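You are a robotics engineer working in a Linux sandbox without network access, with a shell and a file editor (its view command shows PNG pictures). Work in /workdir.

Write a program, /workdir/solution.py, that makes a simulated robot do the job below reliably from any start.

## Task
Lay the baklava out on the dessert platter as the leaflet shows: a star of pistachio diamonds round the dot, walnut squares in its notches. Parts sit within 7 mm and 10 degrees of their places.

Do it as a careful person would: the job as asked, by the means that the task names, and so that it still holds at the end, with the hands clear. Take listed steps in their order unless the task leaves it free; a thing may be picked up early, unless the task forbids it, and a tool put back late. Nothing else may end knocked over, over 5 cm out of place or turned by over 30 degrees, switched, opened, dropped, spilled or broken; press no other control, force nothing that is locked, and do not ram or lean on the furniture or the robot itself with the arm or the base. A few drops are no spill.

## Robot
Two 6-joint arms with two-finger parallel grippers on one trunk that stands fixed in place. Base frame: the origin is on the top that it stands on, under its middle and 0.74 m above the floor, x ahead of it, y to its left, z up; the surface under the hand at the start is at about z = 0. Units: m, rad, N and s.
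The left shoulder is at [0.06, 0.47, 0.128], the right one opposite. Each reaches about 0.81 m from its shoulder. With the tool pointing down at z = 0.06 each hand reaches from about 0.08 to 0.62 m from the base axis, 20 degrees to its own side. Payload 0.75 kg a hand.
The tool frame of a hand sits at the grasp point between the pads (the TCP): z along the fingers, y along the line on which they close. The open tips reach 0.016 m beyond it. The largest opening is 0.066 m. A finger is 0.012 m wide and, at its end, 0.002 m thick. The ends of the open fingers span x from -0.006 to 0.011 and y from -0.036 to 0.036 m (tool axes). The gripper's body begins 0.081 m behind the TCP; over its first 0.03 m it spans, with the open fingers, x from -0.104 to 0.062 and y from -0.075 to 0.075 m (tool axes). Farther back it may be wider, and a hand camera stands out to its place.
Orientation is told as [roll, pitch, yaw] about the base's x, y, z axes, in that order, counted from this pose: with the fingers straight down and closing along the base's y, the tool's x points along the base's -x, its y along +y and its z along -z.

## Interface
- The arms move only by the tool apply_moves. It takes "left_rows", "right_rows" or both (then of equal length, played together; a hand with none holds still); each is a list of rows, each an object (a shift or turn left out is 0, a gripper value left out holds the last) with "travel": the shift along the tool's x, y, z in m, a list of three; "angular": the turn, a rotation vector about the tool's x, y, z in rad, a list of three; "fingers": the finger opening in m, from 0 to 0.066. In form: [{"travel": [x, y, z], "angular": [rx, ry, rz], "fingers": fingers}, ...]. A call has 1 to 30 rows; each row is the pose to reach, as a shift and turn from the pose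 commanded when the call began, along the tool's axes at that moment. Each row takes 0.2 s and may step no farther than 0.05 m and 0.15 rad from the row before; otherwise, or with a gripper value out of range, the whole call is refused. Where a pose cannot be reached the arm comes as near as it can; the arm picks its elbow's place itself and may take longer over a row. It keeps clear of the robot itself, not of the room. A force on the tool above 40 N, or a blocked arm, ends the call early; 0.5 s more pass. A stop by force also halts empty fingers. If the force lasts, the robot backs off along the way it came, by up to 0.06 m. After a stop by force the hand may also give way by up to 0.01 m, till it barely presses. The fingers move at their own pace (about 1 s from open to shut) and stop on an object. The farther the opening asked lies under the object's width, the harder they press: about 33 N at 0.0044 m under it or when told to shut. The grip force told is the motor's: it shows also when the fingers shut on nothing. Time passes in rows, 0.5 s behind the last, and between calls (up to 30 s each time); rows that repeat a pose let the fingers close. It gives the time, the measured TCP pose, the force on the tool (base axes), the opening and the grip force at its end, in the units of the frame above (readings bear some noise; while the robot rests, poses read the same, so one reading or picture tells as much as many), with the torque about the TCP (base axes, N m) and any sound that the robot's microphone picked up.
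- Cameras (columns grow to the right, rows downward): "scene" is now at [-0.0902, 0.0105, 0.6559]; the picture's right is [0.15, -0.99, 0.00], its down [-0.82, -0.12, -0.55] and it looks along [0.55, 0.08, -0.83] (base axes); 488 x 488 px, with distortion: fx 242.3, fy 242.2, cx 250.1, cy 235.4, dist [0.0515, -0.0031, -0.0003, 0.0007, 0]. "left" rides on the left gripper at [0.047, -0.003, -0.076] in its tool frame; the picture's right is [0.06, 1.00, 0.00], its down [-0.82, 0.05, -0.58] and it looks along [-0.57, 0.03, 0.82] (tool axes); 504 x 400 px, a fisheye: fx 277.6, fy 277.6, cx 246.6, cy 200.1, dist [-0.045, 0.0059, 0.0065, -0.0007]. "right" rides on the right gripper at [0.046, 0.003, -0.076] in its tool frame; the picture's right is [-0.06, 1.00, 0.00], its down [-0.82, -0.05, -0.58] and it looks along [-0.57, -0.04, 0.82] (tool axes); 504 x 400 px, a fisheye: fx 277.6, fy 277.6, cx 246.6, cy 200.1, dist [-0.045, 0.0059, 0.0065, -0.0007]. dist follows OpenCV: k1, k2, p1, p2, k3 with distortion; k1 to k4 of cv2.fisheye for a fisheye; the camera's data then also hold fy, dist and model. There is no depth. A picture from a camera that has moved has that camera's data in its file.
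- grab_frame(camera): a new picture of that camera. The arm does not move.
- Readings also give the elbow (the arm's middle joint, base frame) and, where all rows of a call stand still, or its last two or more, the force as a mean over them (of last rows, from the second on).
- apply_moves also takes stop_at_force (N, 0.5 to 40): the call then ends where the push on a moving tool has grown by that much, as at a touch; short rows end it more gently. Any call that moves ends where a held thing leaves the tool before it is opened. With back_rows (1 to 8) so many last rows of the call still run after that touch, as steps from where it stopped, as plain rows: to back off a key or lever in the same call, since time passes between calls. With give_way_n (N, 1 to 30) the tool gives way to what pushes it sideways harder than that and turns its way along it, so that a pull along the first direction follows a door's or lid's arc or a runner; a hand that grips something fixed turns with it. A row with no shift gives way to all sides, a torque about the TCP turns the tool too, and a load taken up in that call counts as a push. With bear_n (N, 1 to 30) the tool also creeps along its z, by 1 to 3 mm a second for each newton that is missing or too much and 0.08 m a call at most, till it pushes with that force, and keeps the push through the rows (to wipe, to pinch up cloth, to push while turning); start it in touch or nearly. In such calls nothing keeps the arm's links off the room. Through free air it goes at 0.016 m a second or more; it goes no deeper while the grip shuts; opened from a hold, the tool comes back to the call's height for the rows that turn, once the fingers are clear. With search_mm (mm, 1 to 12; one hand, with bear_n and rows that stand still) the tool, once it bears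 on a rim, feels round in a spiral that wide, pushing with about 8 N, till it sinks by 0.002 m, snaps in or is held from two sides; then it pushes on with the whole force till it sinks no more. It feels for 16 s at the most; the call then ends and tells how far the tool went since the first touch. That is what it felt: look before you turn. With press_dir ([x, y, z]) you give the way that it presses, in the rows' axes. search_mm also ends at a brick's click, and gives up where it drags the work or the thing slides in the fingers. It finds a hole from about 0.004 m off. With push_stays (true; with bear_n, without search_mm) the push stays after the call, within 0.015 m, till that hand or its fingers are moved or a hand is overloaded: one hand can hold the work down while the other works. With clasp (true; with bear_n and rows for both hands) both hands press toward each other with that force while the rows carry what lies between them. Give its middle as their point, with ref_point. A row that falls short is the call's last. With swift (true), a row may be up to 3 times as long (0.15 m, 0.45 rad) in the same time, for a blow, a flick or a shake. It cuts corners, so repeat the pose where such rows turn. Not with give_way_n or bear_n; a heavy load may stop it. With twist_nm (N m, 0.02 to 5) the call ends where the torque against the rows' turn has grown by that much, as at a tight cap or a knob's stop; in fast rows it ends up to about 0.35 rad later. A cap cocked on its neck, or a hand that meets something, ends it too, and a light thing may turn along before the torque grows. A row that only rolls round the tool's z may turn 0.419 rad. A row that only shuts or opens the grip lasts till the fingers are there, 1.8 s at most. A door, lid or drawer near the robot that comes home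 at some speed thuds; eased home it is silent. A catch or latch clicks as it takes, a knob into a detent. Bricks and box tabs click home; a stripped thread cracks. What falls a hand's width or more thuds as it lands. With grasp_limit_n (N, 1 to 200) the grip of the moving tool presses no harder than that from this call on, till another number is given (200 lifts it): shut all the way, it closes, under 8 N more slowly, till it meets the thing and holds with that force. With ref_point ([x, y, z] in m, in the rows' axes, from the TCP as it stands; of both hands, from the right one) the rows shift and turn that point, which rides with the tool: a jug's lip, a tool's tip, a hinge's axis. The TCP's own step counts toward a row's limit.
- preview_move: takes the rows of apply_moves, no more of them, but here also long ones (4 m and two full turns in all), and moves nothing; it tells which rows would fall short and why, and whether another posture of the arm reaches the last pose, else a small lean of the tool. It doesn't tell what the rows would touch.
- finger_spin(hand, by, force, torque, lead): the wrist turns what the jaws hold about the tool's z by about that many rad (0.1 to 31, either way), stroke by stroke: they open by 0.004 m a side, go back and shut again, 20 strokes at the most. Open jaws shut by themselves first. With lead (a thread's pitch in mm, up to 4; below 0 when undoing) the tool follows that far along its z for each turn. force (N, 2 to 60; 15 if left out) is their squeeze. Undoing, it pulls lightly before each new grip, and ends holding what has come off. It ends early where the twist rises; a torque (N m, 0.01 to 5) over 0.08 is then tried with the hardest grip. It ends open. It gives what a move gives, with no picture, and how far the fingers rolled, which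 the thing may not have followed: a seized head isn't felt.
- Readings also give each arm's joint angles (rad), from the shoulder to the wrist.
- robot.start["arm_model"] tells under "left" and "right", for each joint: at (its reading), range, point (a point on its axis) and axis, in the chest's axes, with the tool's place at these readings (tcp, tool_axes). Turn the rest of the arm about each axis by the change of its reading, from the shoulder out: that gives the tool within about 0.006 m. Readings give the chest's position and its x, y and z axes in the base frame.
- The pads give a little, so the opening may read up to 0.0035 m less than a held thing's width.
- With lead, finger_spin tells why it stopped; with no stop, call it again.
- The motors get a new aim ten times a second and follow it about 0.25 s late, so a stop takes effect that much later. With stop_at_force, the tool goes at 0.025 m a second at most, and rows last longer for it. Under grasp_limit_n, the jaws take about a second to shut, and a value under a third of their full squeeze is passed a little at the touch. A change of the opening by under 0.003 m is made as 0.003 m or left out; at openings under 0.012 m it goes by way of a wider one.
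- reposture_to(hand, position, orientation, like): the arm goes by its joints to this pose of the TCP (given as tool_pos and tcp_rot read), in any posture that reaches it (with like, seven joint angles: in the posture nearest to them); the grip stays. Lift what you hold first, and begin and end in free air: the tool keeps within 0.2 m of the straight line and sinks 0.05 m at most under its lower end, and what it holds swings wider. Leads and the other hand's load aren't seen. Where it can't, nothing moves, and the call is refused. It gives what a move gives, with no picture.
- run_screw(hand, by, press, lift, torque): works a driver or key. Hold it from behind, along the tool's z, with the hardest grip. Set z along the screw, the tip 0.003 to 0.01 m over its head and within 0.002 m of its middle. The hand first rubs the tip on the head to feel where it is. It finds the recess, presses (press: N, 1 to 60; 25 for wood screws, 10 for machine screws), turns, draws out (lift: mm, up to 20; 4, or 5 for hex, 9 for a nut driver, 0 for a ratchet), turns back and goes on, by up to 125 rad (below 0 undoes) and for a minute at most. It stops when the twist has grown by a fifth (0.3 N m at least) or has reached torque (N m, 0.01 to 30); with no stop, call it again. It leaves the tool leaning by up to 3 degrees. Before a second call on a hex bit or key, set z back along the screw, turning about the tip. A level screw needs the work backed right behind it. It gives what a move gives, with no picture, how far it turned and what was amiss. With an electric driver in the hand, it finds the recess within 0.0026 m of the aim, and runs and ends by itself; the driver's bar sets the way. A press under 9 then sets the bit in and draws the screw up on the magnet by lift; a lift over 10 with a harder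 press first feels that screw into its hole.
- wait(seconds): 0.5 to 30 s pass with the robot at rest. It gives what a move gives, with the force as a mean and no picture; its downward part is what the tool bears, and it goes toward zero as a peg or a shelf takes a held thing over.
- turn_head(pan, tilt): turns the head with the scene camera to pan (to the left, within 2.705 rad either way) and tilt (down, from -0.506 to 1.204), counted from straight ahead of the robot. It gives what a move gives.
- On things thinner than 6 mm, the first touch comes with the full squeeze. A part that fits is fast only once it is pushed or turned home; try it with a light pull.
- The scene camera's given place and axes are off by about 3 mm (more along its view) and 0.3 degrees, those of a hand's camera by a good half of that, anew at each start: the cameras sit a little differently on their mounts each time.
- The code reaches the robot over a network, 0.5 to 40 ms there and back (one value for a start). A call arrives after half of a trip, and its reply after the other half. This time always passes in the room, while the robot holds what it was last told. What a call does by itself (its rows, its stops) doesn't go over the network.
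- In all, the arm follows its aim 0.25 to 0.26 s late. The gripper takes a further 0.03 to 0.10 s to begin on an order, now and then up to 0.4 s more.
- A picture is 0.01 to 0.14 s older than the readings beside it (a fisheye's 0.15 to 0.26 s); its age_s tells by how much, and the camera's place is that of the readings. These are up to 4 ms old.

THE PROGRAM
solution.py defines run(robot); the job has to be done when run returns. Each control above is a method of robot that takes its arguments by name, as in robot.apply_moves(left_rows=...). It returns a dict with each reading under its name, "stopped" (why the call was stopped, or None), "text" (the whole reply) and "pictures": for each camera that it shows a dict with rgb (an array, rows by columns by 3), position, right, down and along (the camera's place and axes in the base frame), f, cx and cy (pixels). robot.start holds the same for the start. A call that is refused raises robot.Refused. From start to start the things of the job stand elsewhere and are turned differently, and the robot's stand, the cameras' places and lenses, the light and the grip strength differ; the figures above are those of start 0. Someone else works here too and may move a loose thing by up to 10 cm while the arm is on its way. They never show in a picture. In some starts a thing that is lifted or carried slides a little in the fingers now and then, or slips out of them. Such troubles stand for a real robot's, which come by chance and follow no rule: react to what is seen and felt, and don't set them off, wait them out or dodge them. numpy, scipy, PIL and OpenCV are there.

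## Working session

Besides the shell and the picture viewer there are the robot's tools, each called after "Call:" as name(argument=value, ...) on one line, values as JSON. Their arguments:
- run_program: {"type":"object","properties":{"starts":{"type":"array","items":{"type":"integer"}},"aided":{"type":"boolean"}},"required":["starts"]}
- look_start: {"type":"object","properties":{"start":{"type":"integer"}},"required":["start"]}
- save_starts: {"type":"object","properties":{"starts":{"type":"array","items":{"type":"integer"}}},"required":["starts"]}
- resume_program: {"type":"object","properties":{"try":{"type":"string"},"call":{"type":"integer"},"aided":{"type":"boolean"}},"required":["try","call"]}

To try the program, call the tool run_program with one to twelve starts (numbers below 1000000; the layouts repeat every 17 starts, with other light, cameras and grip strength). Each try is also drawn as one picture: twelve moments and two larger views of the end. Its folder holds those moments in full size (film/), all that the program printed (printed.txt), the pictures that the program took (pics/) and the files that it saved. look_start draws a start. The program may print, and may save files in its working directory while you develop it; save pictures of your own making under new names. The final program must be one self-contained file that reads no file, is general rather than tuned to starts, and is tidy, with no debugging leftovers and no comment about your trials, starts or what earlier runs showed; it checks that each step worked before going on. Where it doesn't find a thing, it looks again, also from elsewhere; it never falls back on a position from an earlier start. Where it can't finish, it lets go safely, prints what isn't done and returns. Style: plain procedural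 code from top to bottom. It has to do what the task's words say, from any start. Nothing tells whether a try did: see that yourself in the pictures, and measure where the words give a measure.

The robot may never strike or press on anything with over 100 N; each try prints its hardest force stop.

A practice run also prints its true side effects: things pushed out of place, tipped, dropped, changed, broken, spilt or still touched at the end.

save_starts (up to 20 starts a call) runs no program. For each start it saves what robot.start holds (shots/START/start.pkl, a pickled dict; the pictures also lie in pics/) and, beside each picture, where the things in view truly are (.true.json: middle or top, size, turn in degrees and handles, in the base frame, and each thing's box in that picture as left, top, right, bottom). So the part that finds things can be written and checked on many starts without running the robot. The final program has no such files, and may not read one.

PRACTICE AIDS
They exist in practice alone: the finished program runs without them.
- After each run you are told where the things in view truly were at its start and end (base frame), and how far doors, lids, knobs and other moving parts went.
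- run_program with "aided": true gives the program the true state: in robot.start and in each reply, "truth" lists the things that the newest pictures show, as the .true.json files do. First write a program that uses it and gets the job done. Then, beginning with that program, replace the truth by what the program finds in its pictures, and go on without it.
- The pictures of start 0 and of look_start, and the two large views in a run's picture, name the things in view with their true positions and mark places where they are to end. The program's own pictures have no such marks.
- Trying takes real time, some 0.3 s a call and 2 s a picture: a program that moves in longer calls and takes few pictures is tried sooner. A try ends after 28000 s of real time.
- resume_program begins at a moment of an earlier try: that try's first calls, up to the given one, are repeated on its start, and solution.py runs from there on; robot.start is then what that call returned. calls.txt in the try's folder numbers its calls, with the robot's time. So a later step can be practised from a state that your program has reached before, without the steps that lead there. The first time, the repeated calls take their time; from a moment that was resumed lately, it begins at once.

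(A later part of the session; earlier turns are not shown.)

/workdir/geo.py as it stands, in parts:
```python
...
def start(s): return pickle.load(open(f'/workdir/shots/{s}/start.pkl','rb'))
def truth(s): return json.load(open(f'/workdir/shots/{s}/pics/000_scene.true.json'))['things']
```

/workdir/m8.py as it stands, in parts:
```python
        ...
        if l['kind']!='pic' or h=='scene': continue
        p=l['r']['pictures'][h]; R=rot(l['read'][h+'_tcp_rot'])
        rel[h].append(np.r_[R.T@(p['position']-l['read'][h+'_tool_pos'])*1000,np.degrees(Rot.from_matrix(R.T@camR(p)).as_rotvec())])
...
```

View /workdir/v/a.png

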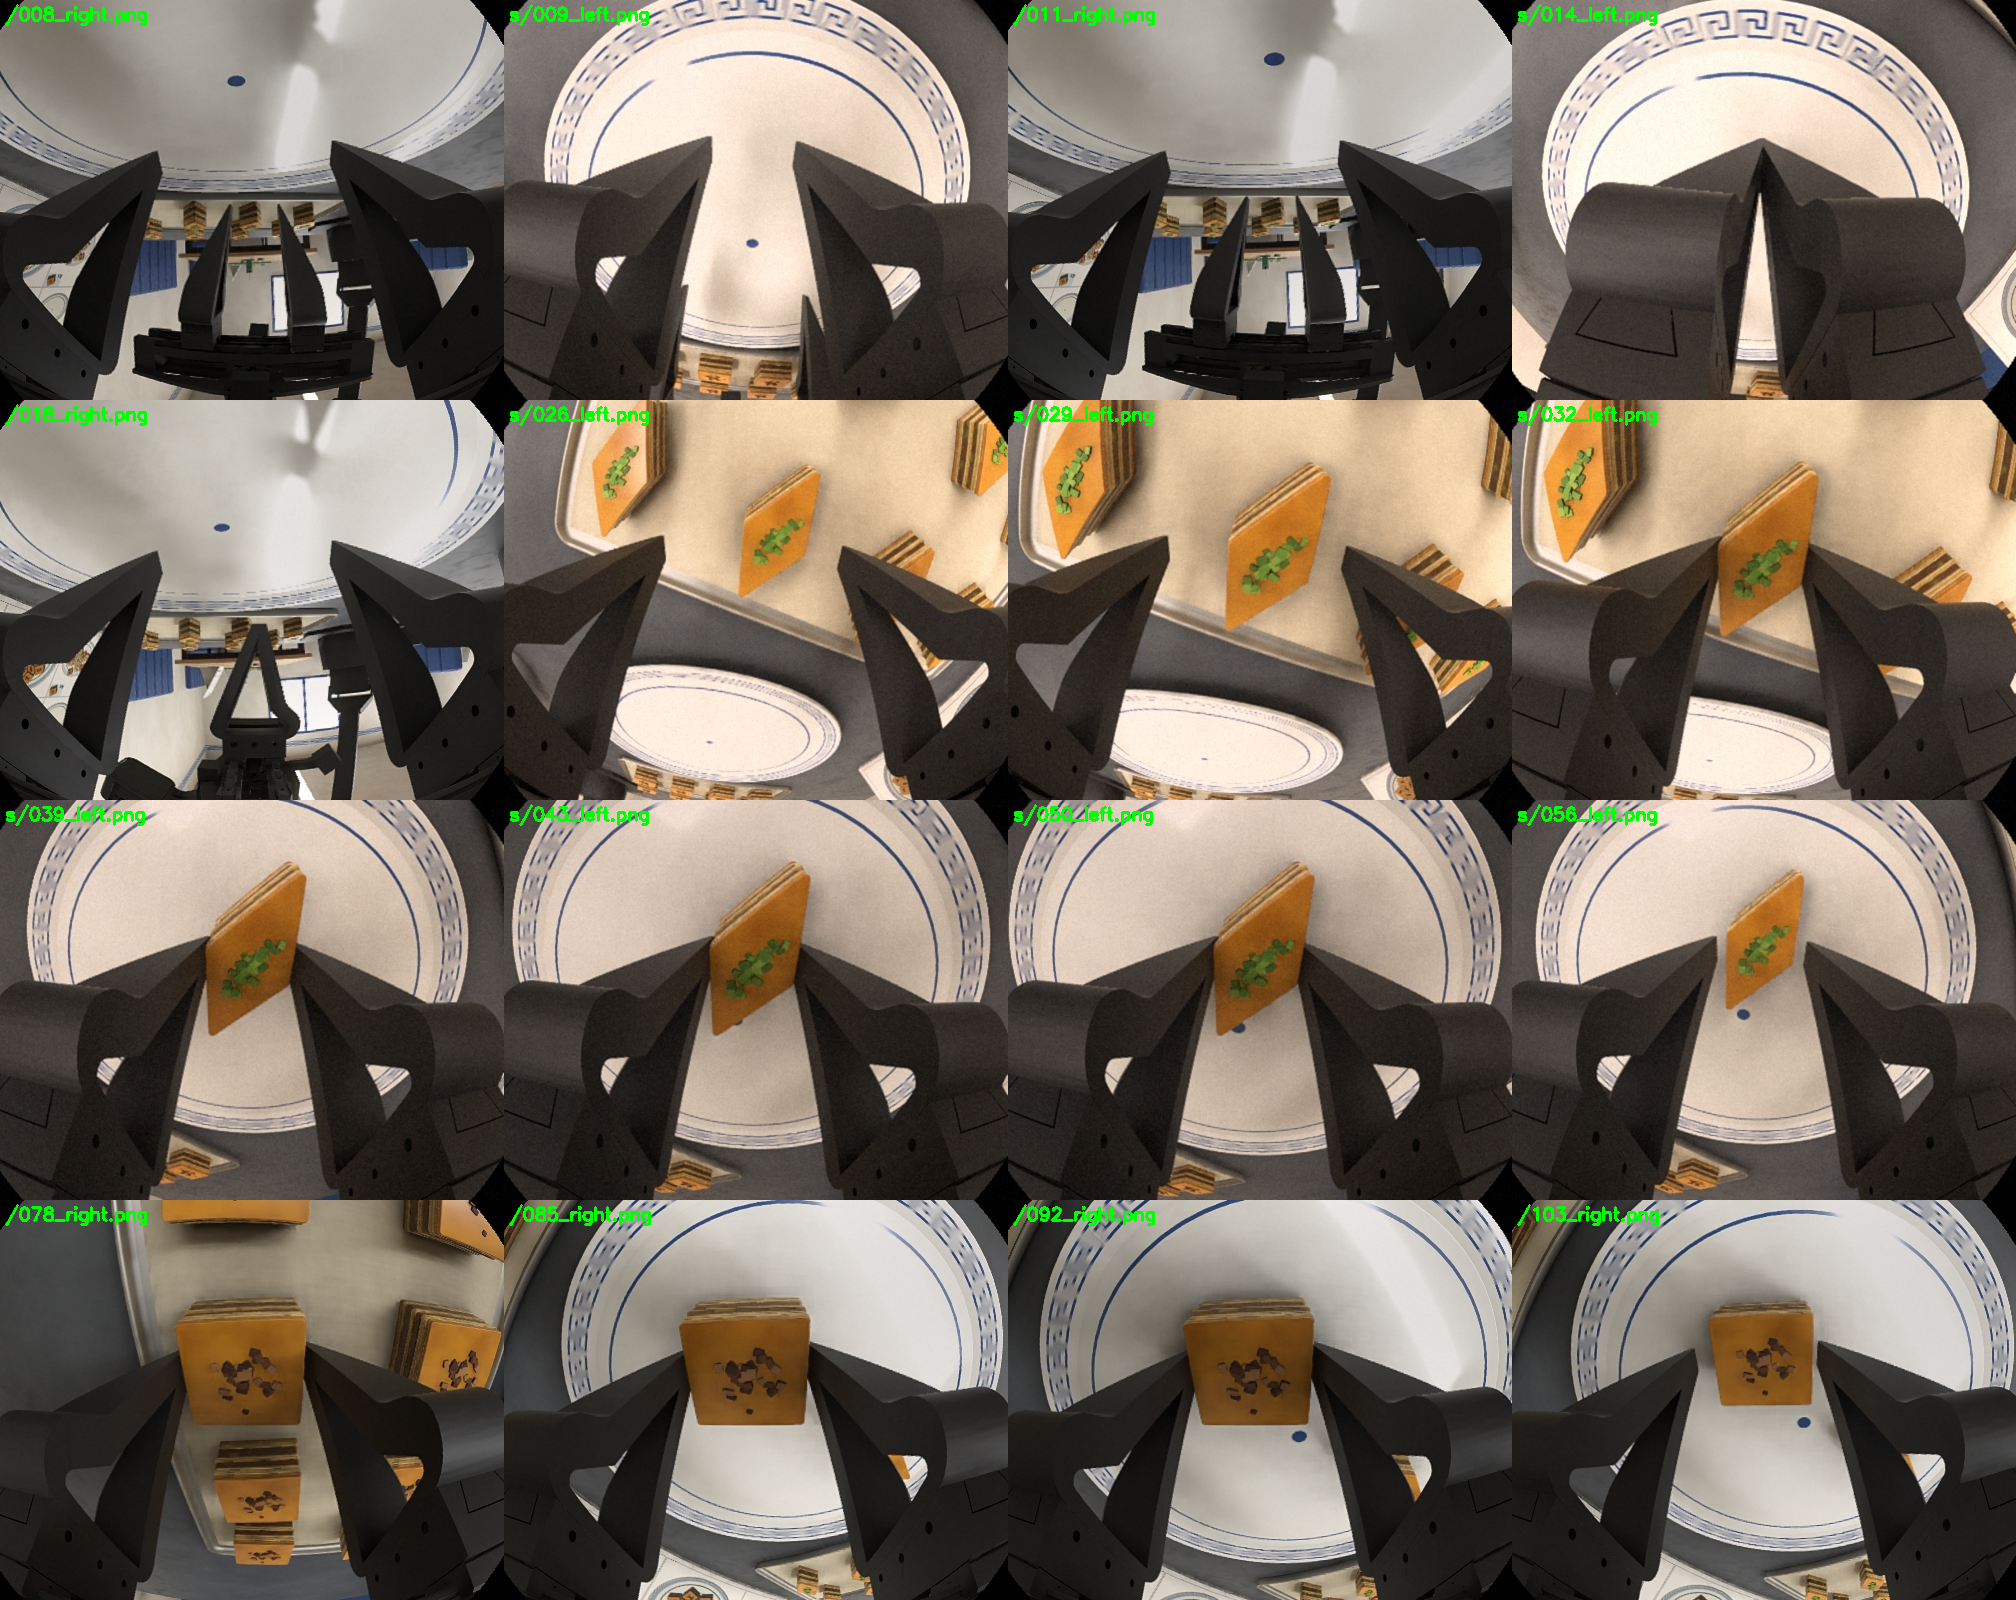

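View /workdir/v/leaf2.png

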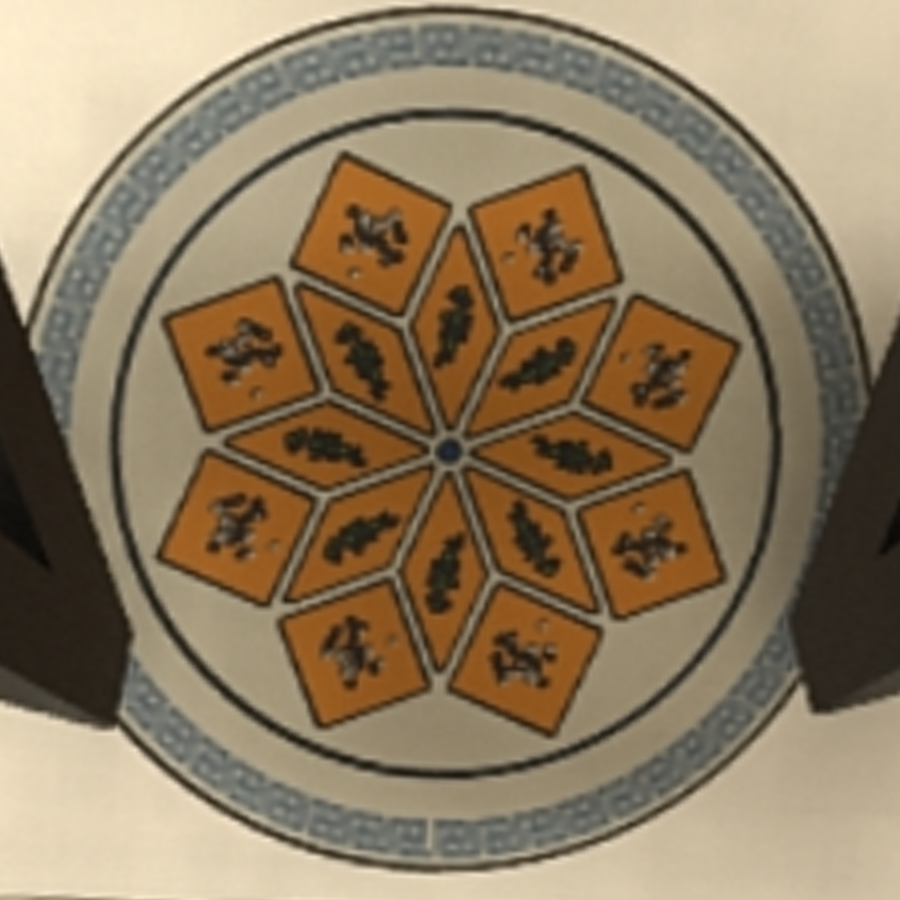

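```bash
cd /workdir && python3 -c "
from geo import *
from kin import *
np.set_printoptions(precision=3,suppress=True,linewidth=200)
d=start(0)
for h in ('left','right'):
    m=d['arm_model'][h]
    for k in m: print(h,k,np.array(m[k]).tolist())
print(truth(0)[:2],truth(0)[-1])
for s in range(17):
    T=truth(s); d=start(s)
    out=[]
    for n,h in (('pist','left'),('wal','right')):
        sh=np.array(d['arm_model'][h]['point'][0])+d['chest position']
        r=[np.linalg.norm(np.array(t['centre'][:2])-sh[:2]) for t in T if n in t['name']]
        pl=[t for t in T if 'platter' in t['name']][0]
        out+=[len(r),min(r),max(r),np.linalg.norm(np.array(pl['centre'][:2])-sh[:2])]
    print(s,np.array(out),pl['centre'],pl['yaw'],{tuple(t['size']) for t in T}, d['chest position'])
"; cat runs/005_start9/calls.txt | head -20
```

```text
left at [0.87633, 0.16074, 0.0, 1.18368, 0.00052, 1.81828, 0.87127]
left range [[-3.05433, 3.05433], [-1.81514, 1.22173], [0.0, 0.0], [0.03491, 3.10669], [-3.05433, 3.05433], [-1.8326, 2.19911], [-3.05433, 3.05433]]
left point [[0.06, 0.47, -0.048], [0.06, 0.47, 0.0], [0.06, 0.47, 0.0], [0.1284, 0.3879, 0.2866], [0.2531, 0.2382, 0.3315], [0.3155, 0.1633, 0.354], [0.314, 0.165, 0.2492]]
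left axis [[0.0, 0.0, -1.0], [0.7684, 0.64, 0.0], [0.0, 0.0, 0.0], [0.7684, 0.64, 0.0], [-0.6237, 0.7488, -0.2244], [0.7684, 0.6399, -0.0005], [0.0139, -0.0159, 0.9998]]
left slides [False, False, False, False, False, False, False]
left tcp [0.3128, 0.1665, 0.1543]
left tool_axes [[-0.9999, 0.0043, 0.0132], [0.0045, 0.9999, 0.0158], [-0.0131, 0.0159, -0.9998]]
right at [1.06046, 0.27279, 0.0, 1.27496, 0.00035, 1.6146, 1.05296]
right range [[-3.05433, 3.05433], [-1.81514, 1.22173], [0.0, 0.0], [0.03491, 3.10669], [-3.05433, 3.05433], [-1.8326, 2.19911], [-3.05433, 3.05433]]
right point [[0.06, -0.47, -0.048], [0.06, -0.47, 0.0], [0.06, -0.47, 0.0], [0.1275, -0.3494, 0.2729], [0.2251, -0.1749, 0.2775], [0.274, -0.0877, 0.2798], [0.2729, -0.0896, 0.1751]]
right axis [[0.0, 0.0, 1.0], [-0.8726, 0.4884, 0.0], [0.0, 0.0, 0.0], [-0.8726, 0.4884, 0.0], [0.4883, 0.8724, 0.0229], [-0.8726, 0.4884, 0.0004], [-0.0105, -0.018, -0.9998]]
right slides [False, False, False, False, False, False, False]
right tcp [0.272, -0.0913, 0.0801]
right tool_axes [[-0.9999, -0.0067, 0.0098], [-0.0069, 0.9998, -0.0179], [-0.0097, -0.018, -0.9998]]
[{'name': 'dessert platter', 'centre': [0.293, 0.056, 0.008], 'size': [0.3, 0.3, 0.016], 'yaw': 4.0, 'tilt': 0, 'foot_top_z': [0.0, 0.017], 'box': [205, 207, 304, 293]}, {'name': 'pistachio baklava', 'centre': [0.273, 0.431, 0.018], 'size': [0.071, 0.029, 0.028], 'yaw': -91.0, 'tilt': 0, 'foot_top_z': [0.004, 0.032], 'box': [120, 229, 145, 242]}] {'name': 'walnut baklava', 'centre': [0.396, -0.212, 0.018], 'size': [0.042, 0.042, 0.028], 'yaw': -96.0, 'tilt': 0, 'foot_top_z': [0.004, 0.032], 'box': [334, 220, 351, 237]}
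0 [8.    0.217 0.459 0.475 7.    0.233 0.424 0.575] [0.293, 0.056, 0.008] 4.0 {(0.071, 0.029, 0.028), (0.042, 0.042, 0.028), (0.3, 0.3, 0.016)} [-0.0001, -0.0001, 0.1281]
1 [8.    0.212 0.454 0.564 7.    0.194 0.428 0.485] [0.292, -0.044, 0.008] 89.0 {(0.071, 0.029, 0.028), (0.042, 0.042, 0.028), (0.3, 0.3, 0.016)} [0.0001, -0.0001, 0.1282]
2 [8.    0.223 0.468 0.617 7.    0.234 0.455 0.542] [0.397, -0.046, 0.008] -90.0 {(0.071, 0.029, 0.028), (0.042, 0.042, 0.028), (0.3, 0.3, 0.016)} [-0.0001, 0.0002, 0.1281]
3 [8.    0.21  0.441 0.465 7.    0.253 0.482 0.641] [0.346, 0.103, 0.008] -93.0 {(0.071, 0.029, 0.028), (0.042, 0.042, 0.028), (0.3, 0.3, 0.016)} [-0.0001, -0.0001, 0.128]
4 [8.    0.217 0.408 0.633 7.    0.17  0.404 0.461] [0.335, -0.1, 0.008] -93.0 {(0.071, 0.029, 0.028), (0.042, 0.042, 0.028), (0.3, 0.3, 0.016)} [-0.0, 0.0, 0.128]
5 [8.    0.226 0.463 0.492 7.    0.315 0.517 0.664] [0.391, 0.106, 0.008] -90.0 {(0.071, 0.029, 0.028), (0.042, 0.042, 0.028), (0.3, 0.3, 0.016)} [-0.0001, 0.0001, 0.1282]
6 [8.    0.183 0.429 0.513 7.    0.23  0.398 0.607] [0.363, 0.056, 0.008] -88.0 {(0.071, 0.029, 0.028), (0.042, 0.042, 0.028), (0.3, 0.3, 0.016)} [-0.0001, 0.0001, 0.128]
7 [8.    0.202 0.442 0.535 7.    0.243 0.456 0.63 ] [0.402, 0.059, 0.008] -89.0 {(0.071, 0.029, 0.028), (0.042, 0.042, 0.028), (0.3, 0.3, 0.016)} [0.0001, -0.0001, 0.1281]
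8 [8.    0.238 0.484 0.644 7.    0.204 0.429 0.465] [0.349, -0.106, 0.008] -91.0 {(0.071, 0.029, 0.028), (0.042, 0.042, 0.028), (0.3, 0.3, 0.016)} [-0.0001, -0.0001, 0.1281]
9 [8.    0.204 0.449 0.535 7.    0.201 0.423 0.516] [0.295, -0.01, 0.008] 90.0 {(0.071, 0.029, 0.028), (0.042, 0.042, 0.028), (0.3, 0.3, 0.016)} [0.0, 0.0001, 0.1281]
10 [8.    0.211 0.434 0.619 7.    0.191 0.427 0.517] [0.377, -0.062, 0.008] -90.0 {(0.071, 0.029, 0.028), (0.042, 0.042, 0.028), (0.3, 0.3, 0.016)} [0.0001, 0.0001, 0.1279]
11 [8.    0.25  0.495 0.667 7.    0.208 0.442 0.512] [0.411, -0.097, 0.008] -87.0 {(0.071, 0.029, 0.028), (0.042, 0.042, 0.028), (0.3, 0.3, 0.016)} [0.0001, -0.0, 0.1278]
12 [8.    0.205 0.442 0.598 7.    0.2   0.428 0.519] [0.36, -0.047, 0.008] -89.0 {(0.071, 0.029, 0.028), (0.042, 0.042, 0.028), (0.3, 0.3, 0.016)} [-0.0001, 0.0, 0.128]
13 [8.    0.212 0.447 0.529 7.    0.208 0.438 0.611] [0.382, 0.05, 0.008] -89.0 {(0.071, 0.029, 0.028), (0.042, 0.042, 0.028), (0.3, 0.3, 0.016)} [0.0003, 0.0, 0.128]
14 [8.    0.184 0.427 0.536 7.    0.226 0.426 0.621] [0.396, 0.052, 0.008] -90.0 {(0.071, 0.029, 0.028), (0.042, 0.042, 0.028), (0.3, 0.3, 0.016)} [-0.0001, -0.0, 0.1281]
15 [8.    0.208 0.448 0.555 7.    0.216 0.436 0.567] [0.366, 0.007, 0.008] 179.0 {(0.071, 0.029, 0.028), (0.042, 0.042, 0.028), (0.3, 0.3, 0.016)} [0.0001, -0.0001, 0.1279]
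16 [8.    0.204 0.439 0.594 7.    0.227 0.458 0.503] [0.341, -0.053, 0.008] -88.0 {(0.071, 0.029, 0.028), (0.042, 0.042, 0.028), (0.3, 0.3, 0.016)} [0.0001, 0.0001, 0.128]
1 1.4 s reposture_to
2 3.1 s reposture_to
3 6.4 s apply_moves
4 9.9 s apply_moves
5 11.8 s apply_moves
6 11.8 s grab_frame
7 11.8 s grab_frame
8 12.9 s apply_moves
9 12.9 s grab_frame
10 15.2 s apply_moves
11 15.2 s grab_frame
12 15.2 s grab_frame
13 16.4 s apply_moves
14 19.7 s apply_moves
15 19.7 s grab_frame
16 21.4 s apply_moves
17 24.9 s apply_moves
18 26.2 s apply_moves
19 29.1 s apply_moves
20 30.1 s apply_moves
```

```bash
mkdir -p /workdir/src && cd /workdir/src && cat > a_base.py <<'EOF'
"""Lays baklava out on the dessert platter: a star of eight pistachio diamonds round the dot and
eight walnut squares in its notches, in the order of the leaflet.

Poses are 4 x 4 matrices. A piece's frame sits in the middle of its top, with x along its long
diagonal. The platter's frame sits on its dot, with x along a point of the star.
"""
import cv2
import numpy as np
from numpy.linalg import inv, norm
from scipy.ndimage import gaussian_filter1d, map_coordinates
from scipy.spatial.transform import Rotation

# The things (m).
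HALF_DIAGONALS = {"pistachio": (0.0372, 0.0154), "walnut": (0.0297, 0.0297)}
SYMMETRY = {"pistachio": np.pi, "walnut": np.pi / 2}
PIECE_HEIGHT = 0.0256
TRAY_Z = 0.004
FLOOR_Z = 0.008
RING_RADIUS = 0.115
RIM_RADIUS = 0.1492
RIM_RISE = 0.008

# The leaflet: kind, distance from the dot and directions (degrees) of each step's pieces.
STEPS = [("pistachio", 0.0427, (0, 90, 180, 270)),
         ("pistachio", 0.0427, (45, 135, 225, 315)),
         ("walnut", 0.0786, (22.5, 112.5, 202.5, 292.5)),
         ("walnut", 0.0786, (67.5, 157.5, 247.5, 337.5))]

# The arm and the gripper (m, N).
JOINTS = [0, 1, 3, 4, 5, 6]
TOOL_DOWN = np.diag([-1.0, 1.0, -1.0, 1.0])
WRIST_TO_TCP = 0.2
ARM_LENGTH = 0.606
FULL_OPENING = 0.066
PAD_X = 0.0038
TIP_Z = 0.0155
GRIP_DEPTH = 0.008
GRIP_FORCE = 3.0
FINGER_THICKNESS = 0.0045
RELEASE_PLAY = 0.0015
CARRY_HEIGHT = 0.042
LEANS = np.radians([0, 8, -8, 16, -16, 24, -24])


# ---------------------------------------------------------------- geometry

def pose(position=(0, 0, 0), turn=(0, 0, 0)):
    frame = np.eye(4)
    frame[:3, :3] = cv2.Rodrigues(np.array(turn, float))[0]
    frame[:3, 3] = position
    return frame


def level(x, y, z, yaw=0.0):
    return pose((x, y, z), (0, 0, yaw))


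def raised(frame, height):
    return pose((0, 0, height)) @ frame


def apply(frame, points):
    return np.asarray(points) @ frame[:3, :3].T + frame[:3, 3]


def turn_of(frame):
    return Rotation.from_matrix(frame[:3, :3]).as_rotvec()


def yaw_of(frame):
    return np.arctan2(frame[1, 0], frame[0, 0])


def apart(first, second):
    """Horizontal distance between two poses."""
    return norm(first[:2, 3] - second[:2, 3])


def wrap(angle, period=2 * np.pi):
    return (angle + period / 2) % period - period / 2


def unit(vectors):
    return vectors / norm(vectors, axis=-1, keepdims=True)


def circle(count):
    angles = np.arange(count) * 2 * np.pi / count
    return np.c_[np.cos(angles), np.sin(angles), np.zeros(count)]


def corners(kind):
    long, short = HALF_DIAGONALS[kind]
    return np.array([[long, 0, 0], [0, short, 0], [-long, 0, 0], [0, -short, 0]])


def face_normals(kind):
    long, short = HALF_DIAGONALS[kind]
    return unit(np.array([[short, long, 0], [-short, long, 0], [-short, -long, 0], [short, -long, 0]]))


def width_of(kind):
    return 2 * face_normals(kind)[0] @ corners(kind)[0]


def outline(piece):
    return apply(piece["pose"], corners(piece["kind"]))[:, :2]


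def gap(first, second, shifts=np.zeros(2)):
    """Clear distance between two parallelograms (negative if they overlap), the first one shifted."""
    sides = np.vstack([first - np.roll(first, 1, 0), second - np.roll(second, 1, 0)])
    axes = unit(sides[:, ::-1] * [1, -1]).T
    return ((second @ axes).min(0) - (first @ axes).max(0) - shifts @ axes).max(-1)


def turned_like(kind, frame, model):
    """Of the poses that leave a piece looking the same, the one that is turned most like the model."""
    yaw = yaw_of(inv(frame) @ model)
    return frame @ level(0, 0, 0, yaw - wrap(yaw, SYMMETRY[kind]))


EOF
cat > b_move.py <<'EOF'
# ---------------------------------------------------------------- arms

def make_arm(robot, name):
    """Everything that is known about one arm; the camera's mount, tilt and drop are refined later."""
    start = robot.start
    model = start["arm_model"][name]
    chest = np.array(start["chest position"])
    tool = pose(np.array(model["tcp"]) + chest)
    tool[:3, :3] = Rotation.from_matrix(np.array(model["tool_axes"]).T).as_matrix()
    arm = {"name": name, "tool": tool,
           "at": np.array(model["at"])[JOINTS],
           "limits": np.array(model["range"])[JOINTS],
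           "points": np.array(model["point"])[JOINTS] + chest,
           "axes": unit(np.array(model["axis"])[JOINTS]),
           "shoulder": np.array(model["point"][1]) + chest,
           "tilt": np.zeros(3), "drop": 0.0, "learnt": np.zeros((2, 6)), "parked": False}
    arm["q"] = arm["at"]
    note_readings(arm, start)
    arm["mount"] = inv(arm["read"]) @ camera_pose(start["pictures"][name])
    return arm


def forward(arm, q):
    """The tool's pose and the Jacobian at these joint angles."""
    frame, points, axes = np.eye(4), [], []
    for point, axis, angle in zip(arm["points"], arm["axes"], q - arm["at"]):
        points.append(apply(frame, point))
        axes.append(frame[:3, :3] @ axis)
        frame = frame @ pose(point, axis * angle) @ pose(-point)
    frame = frame @ arm["tool"]
    return frame, np.vstack([np.cross(axes, frame[:3, 3] - points).T, np.transpose(axes)])


def inverse(arm, goal, q):
    """The joint angles near q that give the tool this pose."""
    for _ in range(40):
        frame, jacobian = forward(arm, q)
        miss = np.r_[goal[:3, 3] - frame[:3, 3], turn_of(goal @ inv(frame))]
        if abs(miss).max() < 1e-6:
            break
        step = np.linalg.lstsq(jacobian, miss, rcond=1e-4)[0]
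        q = q + step * min(1.0, 0.3 / abs(step).max())
    return np.r_[q[:5], wrap(q[5])]


def wrist_offset(arm, tool):
    return apply(tool, (0, 0, -WRIST_TO_TCP)) - arm["shoulder"]


def azimuth(arm, tool):
    offset = wrist_offset(arm, tool)
    return np.arctan2(offset[1], offset[0])


def roll_of(arm, tool):
    return wrap(yaw_of(tool @ TOOL_DOWN) - azimuth(arm, tool))


def corrected(arm, tool, sign):
    """From the motors' reading to the true pose (sign 1) or back (sign -1)."""
    tilt = apply(level(0, 0, 0, azimuth(arm, tool)), arm["tilt"])
    frame = pose(turn=sign * tilt) @ tool
    frame[:3, 3] = tool[:3, 3] - [0, 0, sign * arm["drop"]]
    return frame


def tool_pose(arm):
    return corrected(arm, arm["read"], 1)


def in_reach(arm, tool, spare=0.0):
    """Whether the elbow, the shoulder and the wrist allow this pose, with some length to spare."""
    tool = corrected(arm, tool, -1)
    offset = wrist_offset(arm, tool)
    length = norm(offset) + spare
    if not 0.18 < length < ARM_LENGTH - 0.007:
        return False
    shoulder = np.arccos(offset[2] / length) - np.arccos(length / ARM_LENGTH)
    return shoulder < arm["limits"][1, 1] - 0.02 and abs(roll_of(arm, tool)) < 2.92 - 20 * spare


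def note_readings(arm, reply):
    name = arm["name"]
    turn = Rotation.from_euler("xyz", reply[name + "_tcp_rot"]).as_rotvec()
    arm["read"] = pose(reply[name + "_tool_pos"], turn) @ TOOL_DOWN
    arm["q"] = inverse(arm, arm["read"], np.array(reply[name + "_joint angles"])[JOINTS])
    arm["opening"] = reply[name + "_width"]


def lag(arm, q, way):
    """How far from its command each joint comes to rest after turning up (1), down (-1) or not (0).

    Gravity and friction give two edges; between them a joint doesn't move."""
    extra = norm(wrist_offset(arm, forward(arm, q)[0])[:2]) - 0.45
    up = np.array([-4.3, 6 + 26 * extra, 4 + 7 * extra, -1.5, -2, -5.2]) / 1000 + arm["learnt"][0]
    down = np.array([4.3, 29 + 80 * extra, 18 + 12 * extra, 1.5, 2, 5.2]) / 1000 + arm["learnt"][1]
    return (up + down) / 2 + way * (up - down) / 2


def set_aim(robot, arm, aim):
    """Goes to a pose by the joints, after which the commanded pose is known exactly."""
    orientation = Rotation.from_matrix((aim @ TOOL_DOWN)[:3, :3]).as_euler("xyz")
    like = np.insert(inverse(arm, aim, arm["q"]), 2, 0.0)
    reply = robot.reposture_to(hand=arm["name"], position=aim[:3, 3].tolist(),
                               orientation=orientation.tolist(), like=like.tolist())
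    arm["aim"] = aim
    note_readings(arm, reply)


def recover(robot, arm):
    """After a move that ended early: rises into free air and takes up a known command again."""
    up = arm["read"][2, :3]
    rows = [{"travel": (up * height).tolist()} for height in (0.01, 0.03, 0.05)]
    note_readings(arm, robot.apply_moves(**{arm["name"] + "_rows": rows}))
    set_aim(robot, arm, forward(arm, np.clip(arm["q"] - lag(arm, arm["q"], 0), *arm["limits"].T))[0])


def play(robot, arm, commands, openings, **options):
    """Plays joint commands as rows. Tells whether the arm went through them all."""
    arm["parked"] = False
    for first in range(0, len(commands), 24):
        aims = [forward(arm, q)[0] for q in commands[first:first + 24]]
        rows = []
        for aim, opening in zip(aims, openings[first:]):
            step = inv(arm["aim"]) @ aim
            rows.append({"travel": step[:3, 3].tolist(), "angular": turn_of(step).tolist()})
            if opening is not None:
                rows[-1]["fingers"] = float(opening)
        reply = robot.apply_moves(**{arm["name"] + "_rows": rows}, **options)
        arm["aim"] = aims[-1]
        note_readings(arm, reply)
        off = arm["q"] - commands[first + len(aims) - 1] - lag(arm, arm["q"], 0)
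        if reply["stopped"] or abs(off).max() > 0.08:
            recover(robot, arm)
            return False
    return True


def straight_path(arm, q, goal):
    """Joint angles, one set a row, that ease the tool along a straight line to the goal."""
    begin, q_goal = forward(arm, q)[0], inverse(arm, goal, q)
    length = norm(goal[:3, 3] - begin[:3, 3])
    count = int(max(np.sqrt(length / 0.003), length / 0.024, abs(q_goal - q).sum() / 0.1,
                    abs(q_goal - q)[5] / 0.075)) + 1
    path = [q]
    for share in (1 - np.cos(np.arange(1, count + 1) * np.pi / count)) / 2:
        between = q + share * (q_goal - q)
        frame = forward(arm, between)[0]
        frame[:3, 3] = begin[:3, 3] + share * (goal[:3, 3] - begin[:3, 3])
        path.append(inverse(arm, frame, between))
    return np.array(path)


def travel(robot, arm, *goals, opening=None):
    """Moves the tool through these poses, leading each joint by its lag, and learns that lag."""
    if not all(in_reach(arm, goal) for goal in goals):
        return False
    q, commands = arm["q"], []
    for goal in goals:
        path = straight_path(arm, q, corrected(arm, goal, -1))
        ways = np.sign(np.diff(path, axis=0)) * (np.ptp(path, axis=0) > 0.001)
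        commands += [at - lag(arm, at, way) for at, way in zip(path, [ways[0], *ways])]
        q = path[-1]
    commands.append(commands[-1])
    if not play(robot, arm, commands, [opening] * len(commands)):
        return False
    arm["learnt"] += 0.8 * (arm["q"] - q) * np.array([ways[-1] > 0, ways[-1] < 0])
    arm["learnt"] = np.clip(arm["learnt"], -0.02, 0.02)
    return True


def settle(robot, arm, *goals, within=0.0009, opening=None):
    """Travels, then repeats the last pose until the readings agree with it."""
    for _ in range(4):
        if not travel(robot, arm, *goals, opening=opening):
            return False
        miss = inv(tool_pose(arm)) @ goals[-1]
        if norm(miss[:3, 3]) < within and norm(turn_of(miss)) < 12 * within:
            break
        goals = goals[-1:]
    return True


def set_fingers(robot, arm, opening):
    """Takes the lead off the joints, so that they don't creep, and works the fingers gently."""
    rest = arm["q"] - lag(arm, arm["q"], 0)
    return play(robot, arm, [rest, rest, rest], [None, opening, opening], grasp_limit_n=GRIP_FORCE)


def rise(robot, arm, height):
    """Lifts the tool straight up, or as far as it reaches."""
    for part in (1.0, 0.75, 0.5, 0.25):
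        goal = raised(tool_pose(arm), part * height)
        if in_reach(arm, goal):
            return travel(robot, arm, goal)
    return False


def park_pose(arm):
    return level(*(arm["shoulder"][:2] + [0.26, 0]), 0.22) @ TOOL_DOWN


def park(robot, arm):
    """Takes a hand out of the other one's way and out of the scene camera's view."""
    if not arm["parked"]:
        arm["parked"] = travel(robot, arm, park_pose(arm))


EOF
cat > c_see.py <<'EOF'
# ---------------------------------------------------------------- pictures

def camera_pose(picture):
    frame = pose(picture["position"])
    axes = np.array([picture["right"], picture["down"], picture["along"]]).T
    frame[:3, :3] = Rotation.from_matrix(axes).as_matrix()
    return frame


def make_view(picture, eye):
    """A picture with its lens and pose, and the channels that the measurements work on."""
    rgb = np.asarray(picture["rgb"], np.float32)
    red, blue = rgb[..., 0], rgb[..., 2]
    lens = np.array([[picture["f"], 0, picture["cx"]], [0, picture["fy"], picture["cy"]], [0, 0, 1]])
    clear = np.zeros(red.shape, np.uint8)
    clear[2:-2, 2:-2] = 1
    return {"eye": eye, "lens": lens, "dist": np.array(picture["dist"], float),
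            "fisheye": picture["model"] == "fisheye", "clear": clear,
            "red": red, "blue": blue, "light": rgb.mean(2), "golden": (red - blue) / (red + 10)}


def project(view, points):
    """Pixels of points that are given in the camera's frame."""
    across = norm(points[..., :2], axis=-1, keepdims=True) + 1e-12
    angle = np.arctan2(across, points[..., 2:])
    if view["fisheye"]:
        radius, terms = np.minimum(angle, 1.4), view["dist"]
    else:
        radius, terms = np.tan(np.minimum(angle, 1.1)), view["dist"][[0, 1, 4]]
    radius = radius * np.polyval([*terms[::-1], 1], radius ** 2)
    return points[..., :2] / across * radius * np.diag(view["lens"])[:2] + view["lens"][:2, 2]


def pixels_of(view, frame, points):
    return project(view, apply(inv(view["eye"]) @ frame, points))


def sample(image, pixels):
    return map_coordinates(image, [pixels[..., 1], pixels[..., 0]], order=1, output=np.float32)


def cover(view, pixels):
    """Marks a polygon of the picture as hidden."""
    polygon = [np.round(pixels).astype(np.int32)]
    cv2.fillPoly(view["clear"], polygon, 0)
    cv2.polylines(view["clear"], polygon, True, 0, 3)


def finger_outline(opening):
    """One finger's silhouette in the tool frame, from its knuckle over its tip to its root."""
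    points = [(30, 90, -30), (17.3, 17.4, -25), (12.9, 9, -4), (8.82, 1.2, 15.45), (8.82, 0, 15.45),
              (-1.26, 0, 15.45), (-6.04, 0.8, -4), (-20, 3, -60), (-20, 90, -76)]
    return np.array(points) / 1000 + [0, opening / 2, 0]


def hand_view(arm, picture):
    view = make_view(picture, tool_pose(arm) @ arm["mount"])
    points = finger_outline(arm["opening"])
    dense = np.linspace(points, np.roll(points, -1, 0), 8, axis=1).reshape(-1, 3)
    for side in (1, -1):
        cover(view, pixels_of(view, tool_pose(arm), dense * [1, side, 1]))
    return view


def look(robot, arm):
    return hand_view(arm, robot.grab_frame(camera=arm["name"])["pictures"][arm["name"]])


def from_above(view, image, frame, half, step):
    """The image laid onto the frame's xy plane (rows along x), and where that shows something."""
    ticks = np.arange(-round(half / step), round(half / step) + 1) * step
    points = np.stack(np.broadcast_arrays(ticks[:, None], ticks, 0.0), -1)
    pixels = pixels_of(view, frame, points).astype(np.float32)
    flat = cv2.remap(image, pixels[..., 0], pixels[..., 1], cv2.INTER_LINEAR)
    clear = cv2.remap(view["clear"], pixels[..., 0], pixels[..., 1], cv2.INTER_NEAREST)
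    return flat, clear.astype(np.float32), ticks


def find_marks(view, image, frame, points, normals, window, least, order):
    """Looks along each normal for the strongest fall (order 1) or ridge (order 0) of the image.

    Gives the lines of sight to them in the camera's frame, and which of them are clear enough."""
    offsets = np.linspace(-window, window, 81)
    spots = apply(inv(view["eye"]) @ frame, points[:, None] + offsets[:, None] * normals[:, None])
    pixels = project(view, spots)
    per_pixel = 80 / np.median(norm(pixels[:, -1] - pixels[:, 0], axis=1))
    strength = gaussian_filter1d(sample(image, pixels), 0.7 * per_pixel, order=order, mode="nearest")
    strength *= (-per_pixel) ** order * (sample(view["clear"], pixels) > 0.99)
    best, rows = strength.argmax(1), np.arange(len(points))
    beside = np.minimum(strength[rows, np.maximum(best - 1, 0)], strength[rows, np.minimum(best + 1, 80)])
    return unit(spots[rows, best]), (beside > least) & (best > 2) & (best < 78)


def align(view, frame, points, normals, sights, weights, prior, spread, slack):
    """Moves the frame until its edge points lie on the lines of sight, held to the prior by spread.

    Gives the frame and each point's miss; misses beyond slack count less and less."""
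    tangents = np.cross(normals, [0, 0, 1])
    stiffness = 1 / np.square(spread)
    for _ in range(5):
        eye = inv(frame) @ view["eye"]
        across = unit(np.cross(sights @ eye[:3, :3].T, tangents))
        miss = (across * (points - eye[:3, 3])).sum(1)
        slopes = np.c_[across, np.cross(points, across)]
        weighted = slopes.T * weights / (1 + (miss / slack) ** 2) / 0.0005 ** 2
        away = inv(prior) @ frame
        step = -np.linalg.solve(weighted @ slopes + np.diag(stiffness),
                                weighted @ miss + stiffness * np.r_[away[:3, 3], turn_of(away)])
        frame = frame @ pose(step[:3], step[3:])
    return frame, abs(miss)


def pixel_size(view, frame):
    return norm(view["eye"][:3, 3] - frame[:3, 3]) / view["lens"][0, 0]


# ---------------------------------------------------------------- pieces

def piece_template(kind, yaw, step):
    """Weights of a band inside and a band outside a top's outline."""
    ticks = np.arange(-round(0.044 / step), round(0.044 / step) + 1) * step
    normals = apply(level(0, 0, 0, yaw), face_normals(kind))
    beyond = (ticks[:, None, None] * normals[:, 0] + ticks[:, None] * normals[:, 1]).max(-1)
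    beyond -= width_of(kind) / 2
    inside = np.exp(-0.5 * (beyond / step + 2.2) ** 2 / 1.2 ** 2)
    outside = np.exp(-0.5 * (beyond / step - 1.5) ** 2 / 0.9 ** 2)
    return (inside / inside.sum()).astype(np.float32), (outside / outside.sum()).astype(np.float32)


def match_pieces(view, plane, half, kinds, step=0.001):
    """Rough poses of the tops that lie in this plane, the clearest first."""
    golden, clear, ticks = from_above(view, view["golden"], plane, half, step)
    golden *= clear
    found = []
    for kind in kinds:
        yaws = np.arange(0, SYMMETRY[kind] - 0.01, np.radians(6))
        scores = []
        for yaw in yaws:
            means = []
            for band in piece_template(kind, yaw, step):
                shown = cv2.filter2D(clear, -1, band, borderType=cv2.BORDER_CONSTANT)
                means.append(cv2.filter2D(golden, -1, band, borderType=cv2.BORDER_CONSTANT) / (shown + 1e-3))
            scores.append((means[0] - means[1]) * shown * (shown > 0.55) * (means[0] > 0.45))
        best, score = np.argmax(scores, 0), np.max(scores, 0)
        peaks = (score == cv2.dilate(score, np.ones((15, 15), np.uint8))) & (score > 0.09)
        for row, column in np.argwhere(peaks):
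            frame = plane @ level(ticks[row], ticks[column], 0, yaws[best[row, column]])
            found.append({"kind": kind, "pose": frame, "score": score[row, column]})
    return sorted(found, key=lambda piece: -piece["score"])


def fit_piece(view, piece, spread):
    """Fits a piece's top to its four edges. None if they don't bear it out."""
    ends = corners(piece["kind"])
    shares = np.linspace(0.12, 0.88, 16)[:, None]
    points = np.vstack([a + shares * (b - a) for a, b in zip(ends, np.roll(ends, -1, 0))])
    normals = np.repeat(face_normals(piece["kind"]), 16, 0)
    frame, pixel = piece["pose"], pixel_size(view, piece["pose"])
    for window, slack in ((0.003, 2.0), (0.002, 1.0), (0.001, 0.5)):
        sights, good = find_marks(view, view["golden"], frame, points, normals, window + pixel, 0.02, 1)
        frame, miss = align(view, frame, points, normals, sights, good, piece["pose"], spread, slack * pixel)
    support = (good & (miss < 0.0002 + 0.6 * pixel)).reshape(4, 16).mean(1)
    if support.mean() < 0.5 or np.sort(support)[1] < 0.3:
        return None
    return {"kind": piece["kind"], "pose": frame, "support": support.mean()}


def find_pieces(view, plane, half, spread, kinds=tuple(HALF_DIAGONALS)):
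    """The pieces whose tops lie in this plane, to within the spread (m and rad, in six axes)."""
    pieces = []
    for rough in match_pieces(view, plane, half, kinds):
        if all(gap(outline(rough), outline(piece)) > -0.004 for piece in pieces):
            piece = fit_piece(view, rough, spread)
            if piece:
                pieces.append(piece)
    return pieces


def follow(view, piece, spread):
    """Finds a known piece again near its last pose."""
    found = find_pieces(view, piece["pose"], 0.075, spread, [piece["kind"]])
    nearest = min(found, key=lambda other: apart(other["pose"], piece["pose"]), default=None)
    if nearest is None or apart(nearest["pose"], piece["pose"]) > 0.025:
        return None
    return {"kind": piece["kind"], "pose": turned_like(piece["kind"], nearest["pose"], piece["pose"])}


# ---------------------------------------------------------------- platter

def match_platter(view, near, half):
    """The likeliest pose of the platter's white disc within half of a pose."""
    step = 0.002
    plane = level(*near[:2, 3], FLOOR_Z + RIM_RISE)
    light, clear, ticks = from_above(view, np.log(view["blue"] + 20), plane, half + 0.16, step)
    light = cv2.GaussianBlur(light, (0, 0), 1.0)
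    clear = cv2.erode(clear, np.ones((5, 5), np.uint8))
    rise_x, rise_y = np.gradient(light)
    scale = clear / np.maximum(np.hypot(rise_x, rise_y), 0.08)
    x, y = np.mgrid[-82:83, -82:83] * step
    radius = np.hypot(x, y) + 1e-9
    band = np.exp(-0.5 * ((radius - RIM_RADIUS) / 0.003) ** 2) / radius
    votes = -sum(cv2.filter2D(rise * scale, -1, band * along, borderType=cv2.BORDER_CONSTANT)
                 for rise, along in ((rise_x, x), (rise_y, y)))
    row, column = np.unravel_index(votes.argmax(), votes.shape)
    return level(near[0, 3] + ticks[row], near[1, 3] + ticks[column], FLOOR_Z, yaw_of(near))


def fit_platter(view, rough, spread):
    """Fits the platter to its outer edge and its blue ring. None if they don't bear it out."""
    ways = circle(180)
    points = np.vstack([ways * RIM_RADIUS + [0, 0, RIM_RISE], ways * RING_RADIUS])
    normals = np.vstack([ways, ways])
    ground = cv2.morphologyEx(view["red"], cv2.MORPH_CLOSE, np.ones((11, 11), np.uint8))
    plain = cv2.dilate(view["golden"], np.ones((5, 5), np.uint8)) < 0.42
    ink = (1 - view["red"] / (ground + 1)) * plain * (ground > 70)
    white = np.log(view["blue"] + 60)
    frame, pixel = rough, pixel_size(view, rough)
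    for window, slack in ((0.01, 4.0), (0.006, 2.0), (0.004, 1.0), (0.002, 0.7)):
        edge, on_edge = find_marks(view, white, frame, points[:180], ways, window + pixel, 0.06, 1)
        ring, on_ring = find_marks(view, ink, frame, points[180:], ways, min(window, 0.007) + pixel, 0.12, 0)
        on_edge &= ways @ (inv(frame) @ view["eye"])[:3, 3] < RIM_RADIUS
        good = np.r_[on_edge, on_ring]
        frame, miss = align(view, frame, points, normals, np.vstack([edge, ring]), good * 0.5, rough,
                            spread, slack * pixel)
    support = (good & (miss < 0.0003 + 0.6 * pixel)).reshape(2, 180).sum(1)
    return (frame, support) if support[0] >= 30 and support.sum() >= 50 else (None, support)


EOF
cd /workdir && cat > t1.py <<'EOF'
import pickle,time,sys,json
src=''.join(open(f'src/{n}.py').read() for n in ('a_base','b_move','c_see'))
exec(src)
np.set_printoptions(precision=2,suppress=True,linewidth=200)
class Rb: pass
D=pickle.load(open('runs/005_start9/log.pkl','rb')); rb=Rb(); rb.start=D['start']
arms={h:make_arm(rb,h) for h in ('left','right')}
ims=[]
for i,l in enumerate(D['log']):
    h=l['hand']
    if l['kind']!='pic' or h=='scene': continue
    a=arms[h]; note_readings(a,l['read']); v=hand_view(a,l['r']['pictures'][h])
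    if i<20 or i%3: continue
    t=time.time()
    r=match_platter(v,level(0.295,-0.01,FLOOR_Z),0.1); f,s=fit_platter(v,r,[.02,.02,.01,.05,.05,.001])
    t1=time.time()-t
    pl=level(*tool_pose(a)[:2,3],0.0296) if f is None or apart(f,tool_pose(a))>0.15 else f@level(0,0,PIECE_HEIGHT)
    P=find_pieces(v,pl,0.16,[.01,.01,.01,.05,.05,.2])
    print(i,h,r[:2,3]*1000,None if f is None else (f[:3,3]*1000,np.degrees(turn_of(f))),s,round(t1,2),round(time.time()-t-t1,2))
    for p in P: print('      ',p['kind'],p['pose'][:3,3]*1000,np.degrees(p['pose'][:2,2]),round(np.degrees(yaw_of(p['pose'])),1),round(p['support'],2))
    im=l['r']['pictures'][h]['rgb'][...,::-1].copy(); im[v['clear']==0,1]=120
    for p in P: cv2.polylines(im,[np.round(pixels_of(v,p['pose'],corners(p['kind']))*8).astype('i4')],True,(255,0,0),1,cv2.LINE_AA,3)
    if f is not None: cv2.polylines(im,[np.round(pixels_of(v,f,circle(90)*RING_RADIUS)*8).astype('i4')],True,(0,0,255),1,cv2.LINE_AA,3)
    ims.append(im)
ims=ims[:12]+[0*ims[0]]*(12-len(ims))
cv2.imwrite('v/a.png',np.vstack([np.hstack(ims[i:i+4]) for i in range(0,12,4)]))
EOF
python3 t1.py
```

```text
33 left [307.  12.] (array([310.78,  14.04,  10.51]), array([0.82, 0.87, 0.  ])) [34 31] 0.05 0.76
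       pistachio [274.54  39.82  42.5 ] [ 0.7  -1.67] 105.0 0.72
39 left [309.  14.] (array([310.13,  14.12,  10.14]), array([0.87, 0.63, 0.  ])) [33 28] 0.04 0.72
       pistachio [274.04  40.38  37.44] [ 0.86 -1.86] 105.6 0.64
45 left [309.  14.] (array([309.63,  15.02,   9.33]), array([0.54, 0.37, 0.  ])) [31 30] 0.05 0.73
       pistachio [269.17  44.96  37.2 ] [-0.83 -0.72] 108.1 0.56
51 left [307.   6.] (array([304.97,  -0.81,   5.49]), array([ 2.78, -2.21,  0.  ])) [105 134] 0.04 0.7
       pistachio [276.21  44.22  32.47] [-2.34 -3.07] 106.0 0.94
57 left [309.  12.] (array([303.15,  -2.22,   4.74]), array([ 2.76, -2.16,  0.  ])) [ 95 112] 0.04 0.7
       pistachio [274.68  42.75  32.07] [-3.34 -4.39] 105.7 1.0
66 right [ 109. -206.] None [5 4] 0.03 0.74
       walnut [ 341.67 -326.97   27.77] [-1.82 -2.42] 43.9 0.92
       walnut [ 268.03 -325.31   27.95] [-2.1  -2.55] 40.9 0.73
       walnut [ 413.09 -330.66   28.69] [-2.81 -1.18] 37.9 0.98
69 right [ 103. -224.] None [6 4] 0.04 0.81
       walnut [ 269.62 -235.16   33.94] [ 1.71 -4.37] 42.0 0.97
       walnut [ 404.77 -324.88   26.73] [ 1.08 -1.7 ] 39.2 0.75
       walnut [ 312.2  -348.59   34.09] [2.82 0.71] 38.9 0.52
       walnut [ 367.74 -323.85   25.72] [ 0.93 -2.86] 38.3 0.59
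       walnut [ 199.18 -233.39   39.44] [ 0.8  -1.64] 38.2 0.5
72 right [283.  20.] (array([277.86,  18.82,   8.15]), array([-1.63, -2.1 ,  0.  ])) [57 17] 0.04 0.78
78 right [287.  20.] (array([279.46,  14.14,   4.59]), array([ 1.24, -2.78,  0.  ])) [49 30] 0.04 0.7
       walnut [276.63 -55.49  33.34] [-0.11 -2.05] 5.3 0.69
       pistachio [410.7  191.33  31.36] [-5.86 -3.14] 73.9 0.75
84 right [287.  20.] (array([279.54,  14.26,   4.82]), array([ 1.24, -2.71,  0.  ])) [48 33] 0.04 0.71
       walnut [276.46 -55.57  32.37] [-0.83 -3.24] 6.1 0.7
90 right [287.  18.] (array([280.  ,  19.67,   9.56]), array([-3.06, -1.57, -0.  ])) [57 40] 0.04 0.71
       walnut [275.27 -55.5   33.83] [-0.26 -1.23] 6.7 0.95
96 right [287.   8.] (array([288.19,  -2.46,  11.24]), array([2.73, 2.17, 0.  ])) [90 98] 0.04 0.71
       walnut [273.8 -55.4  34.9] [ 0.77 -2.96] 7.5 0.83
       pistachio [261.27  36.36  48.99] [-0.75 -4.14] 105.5 0.88
```

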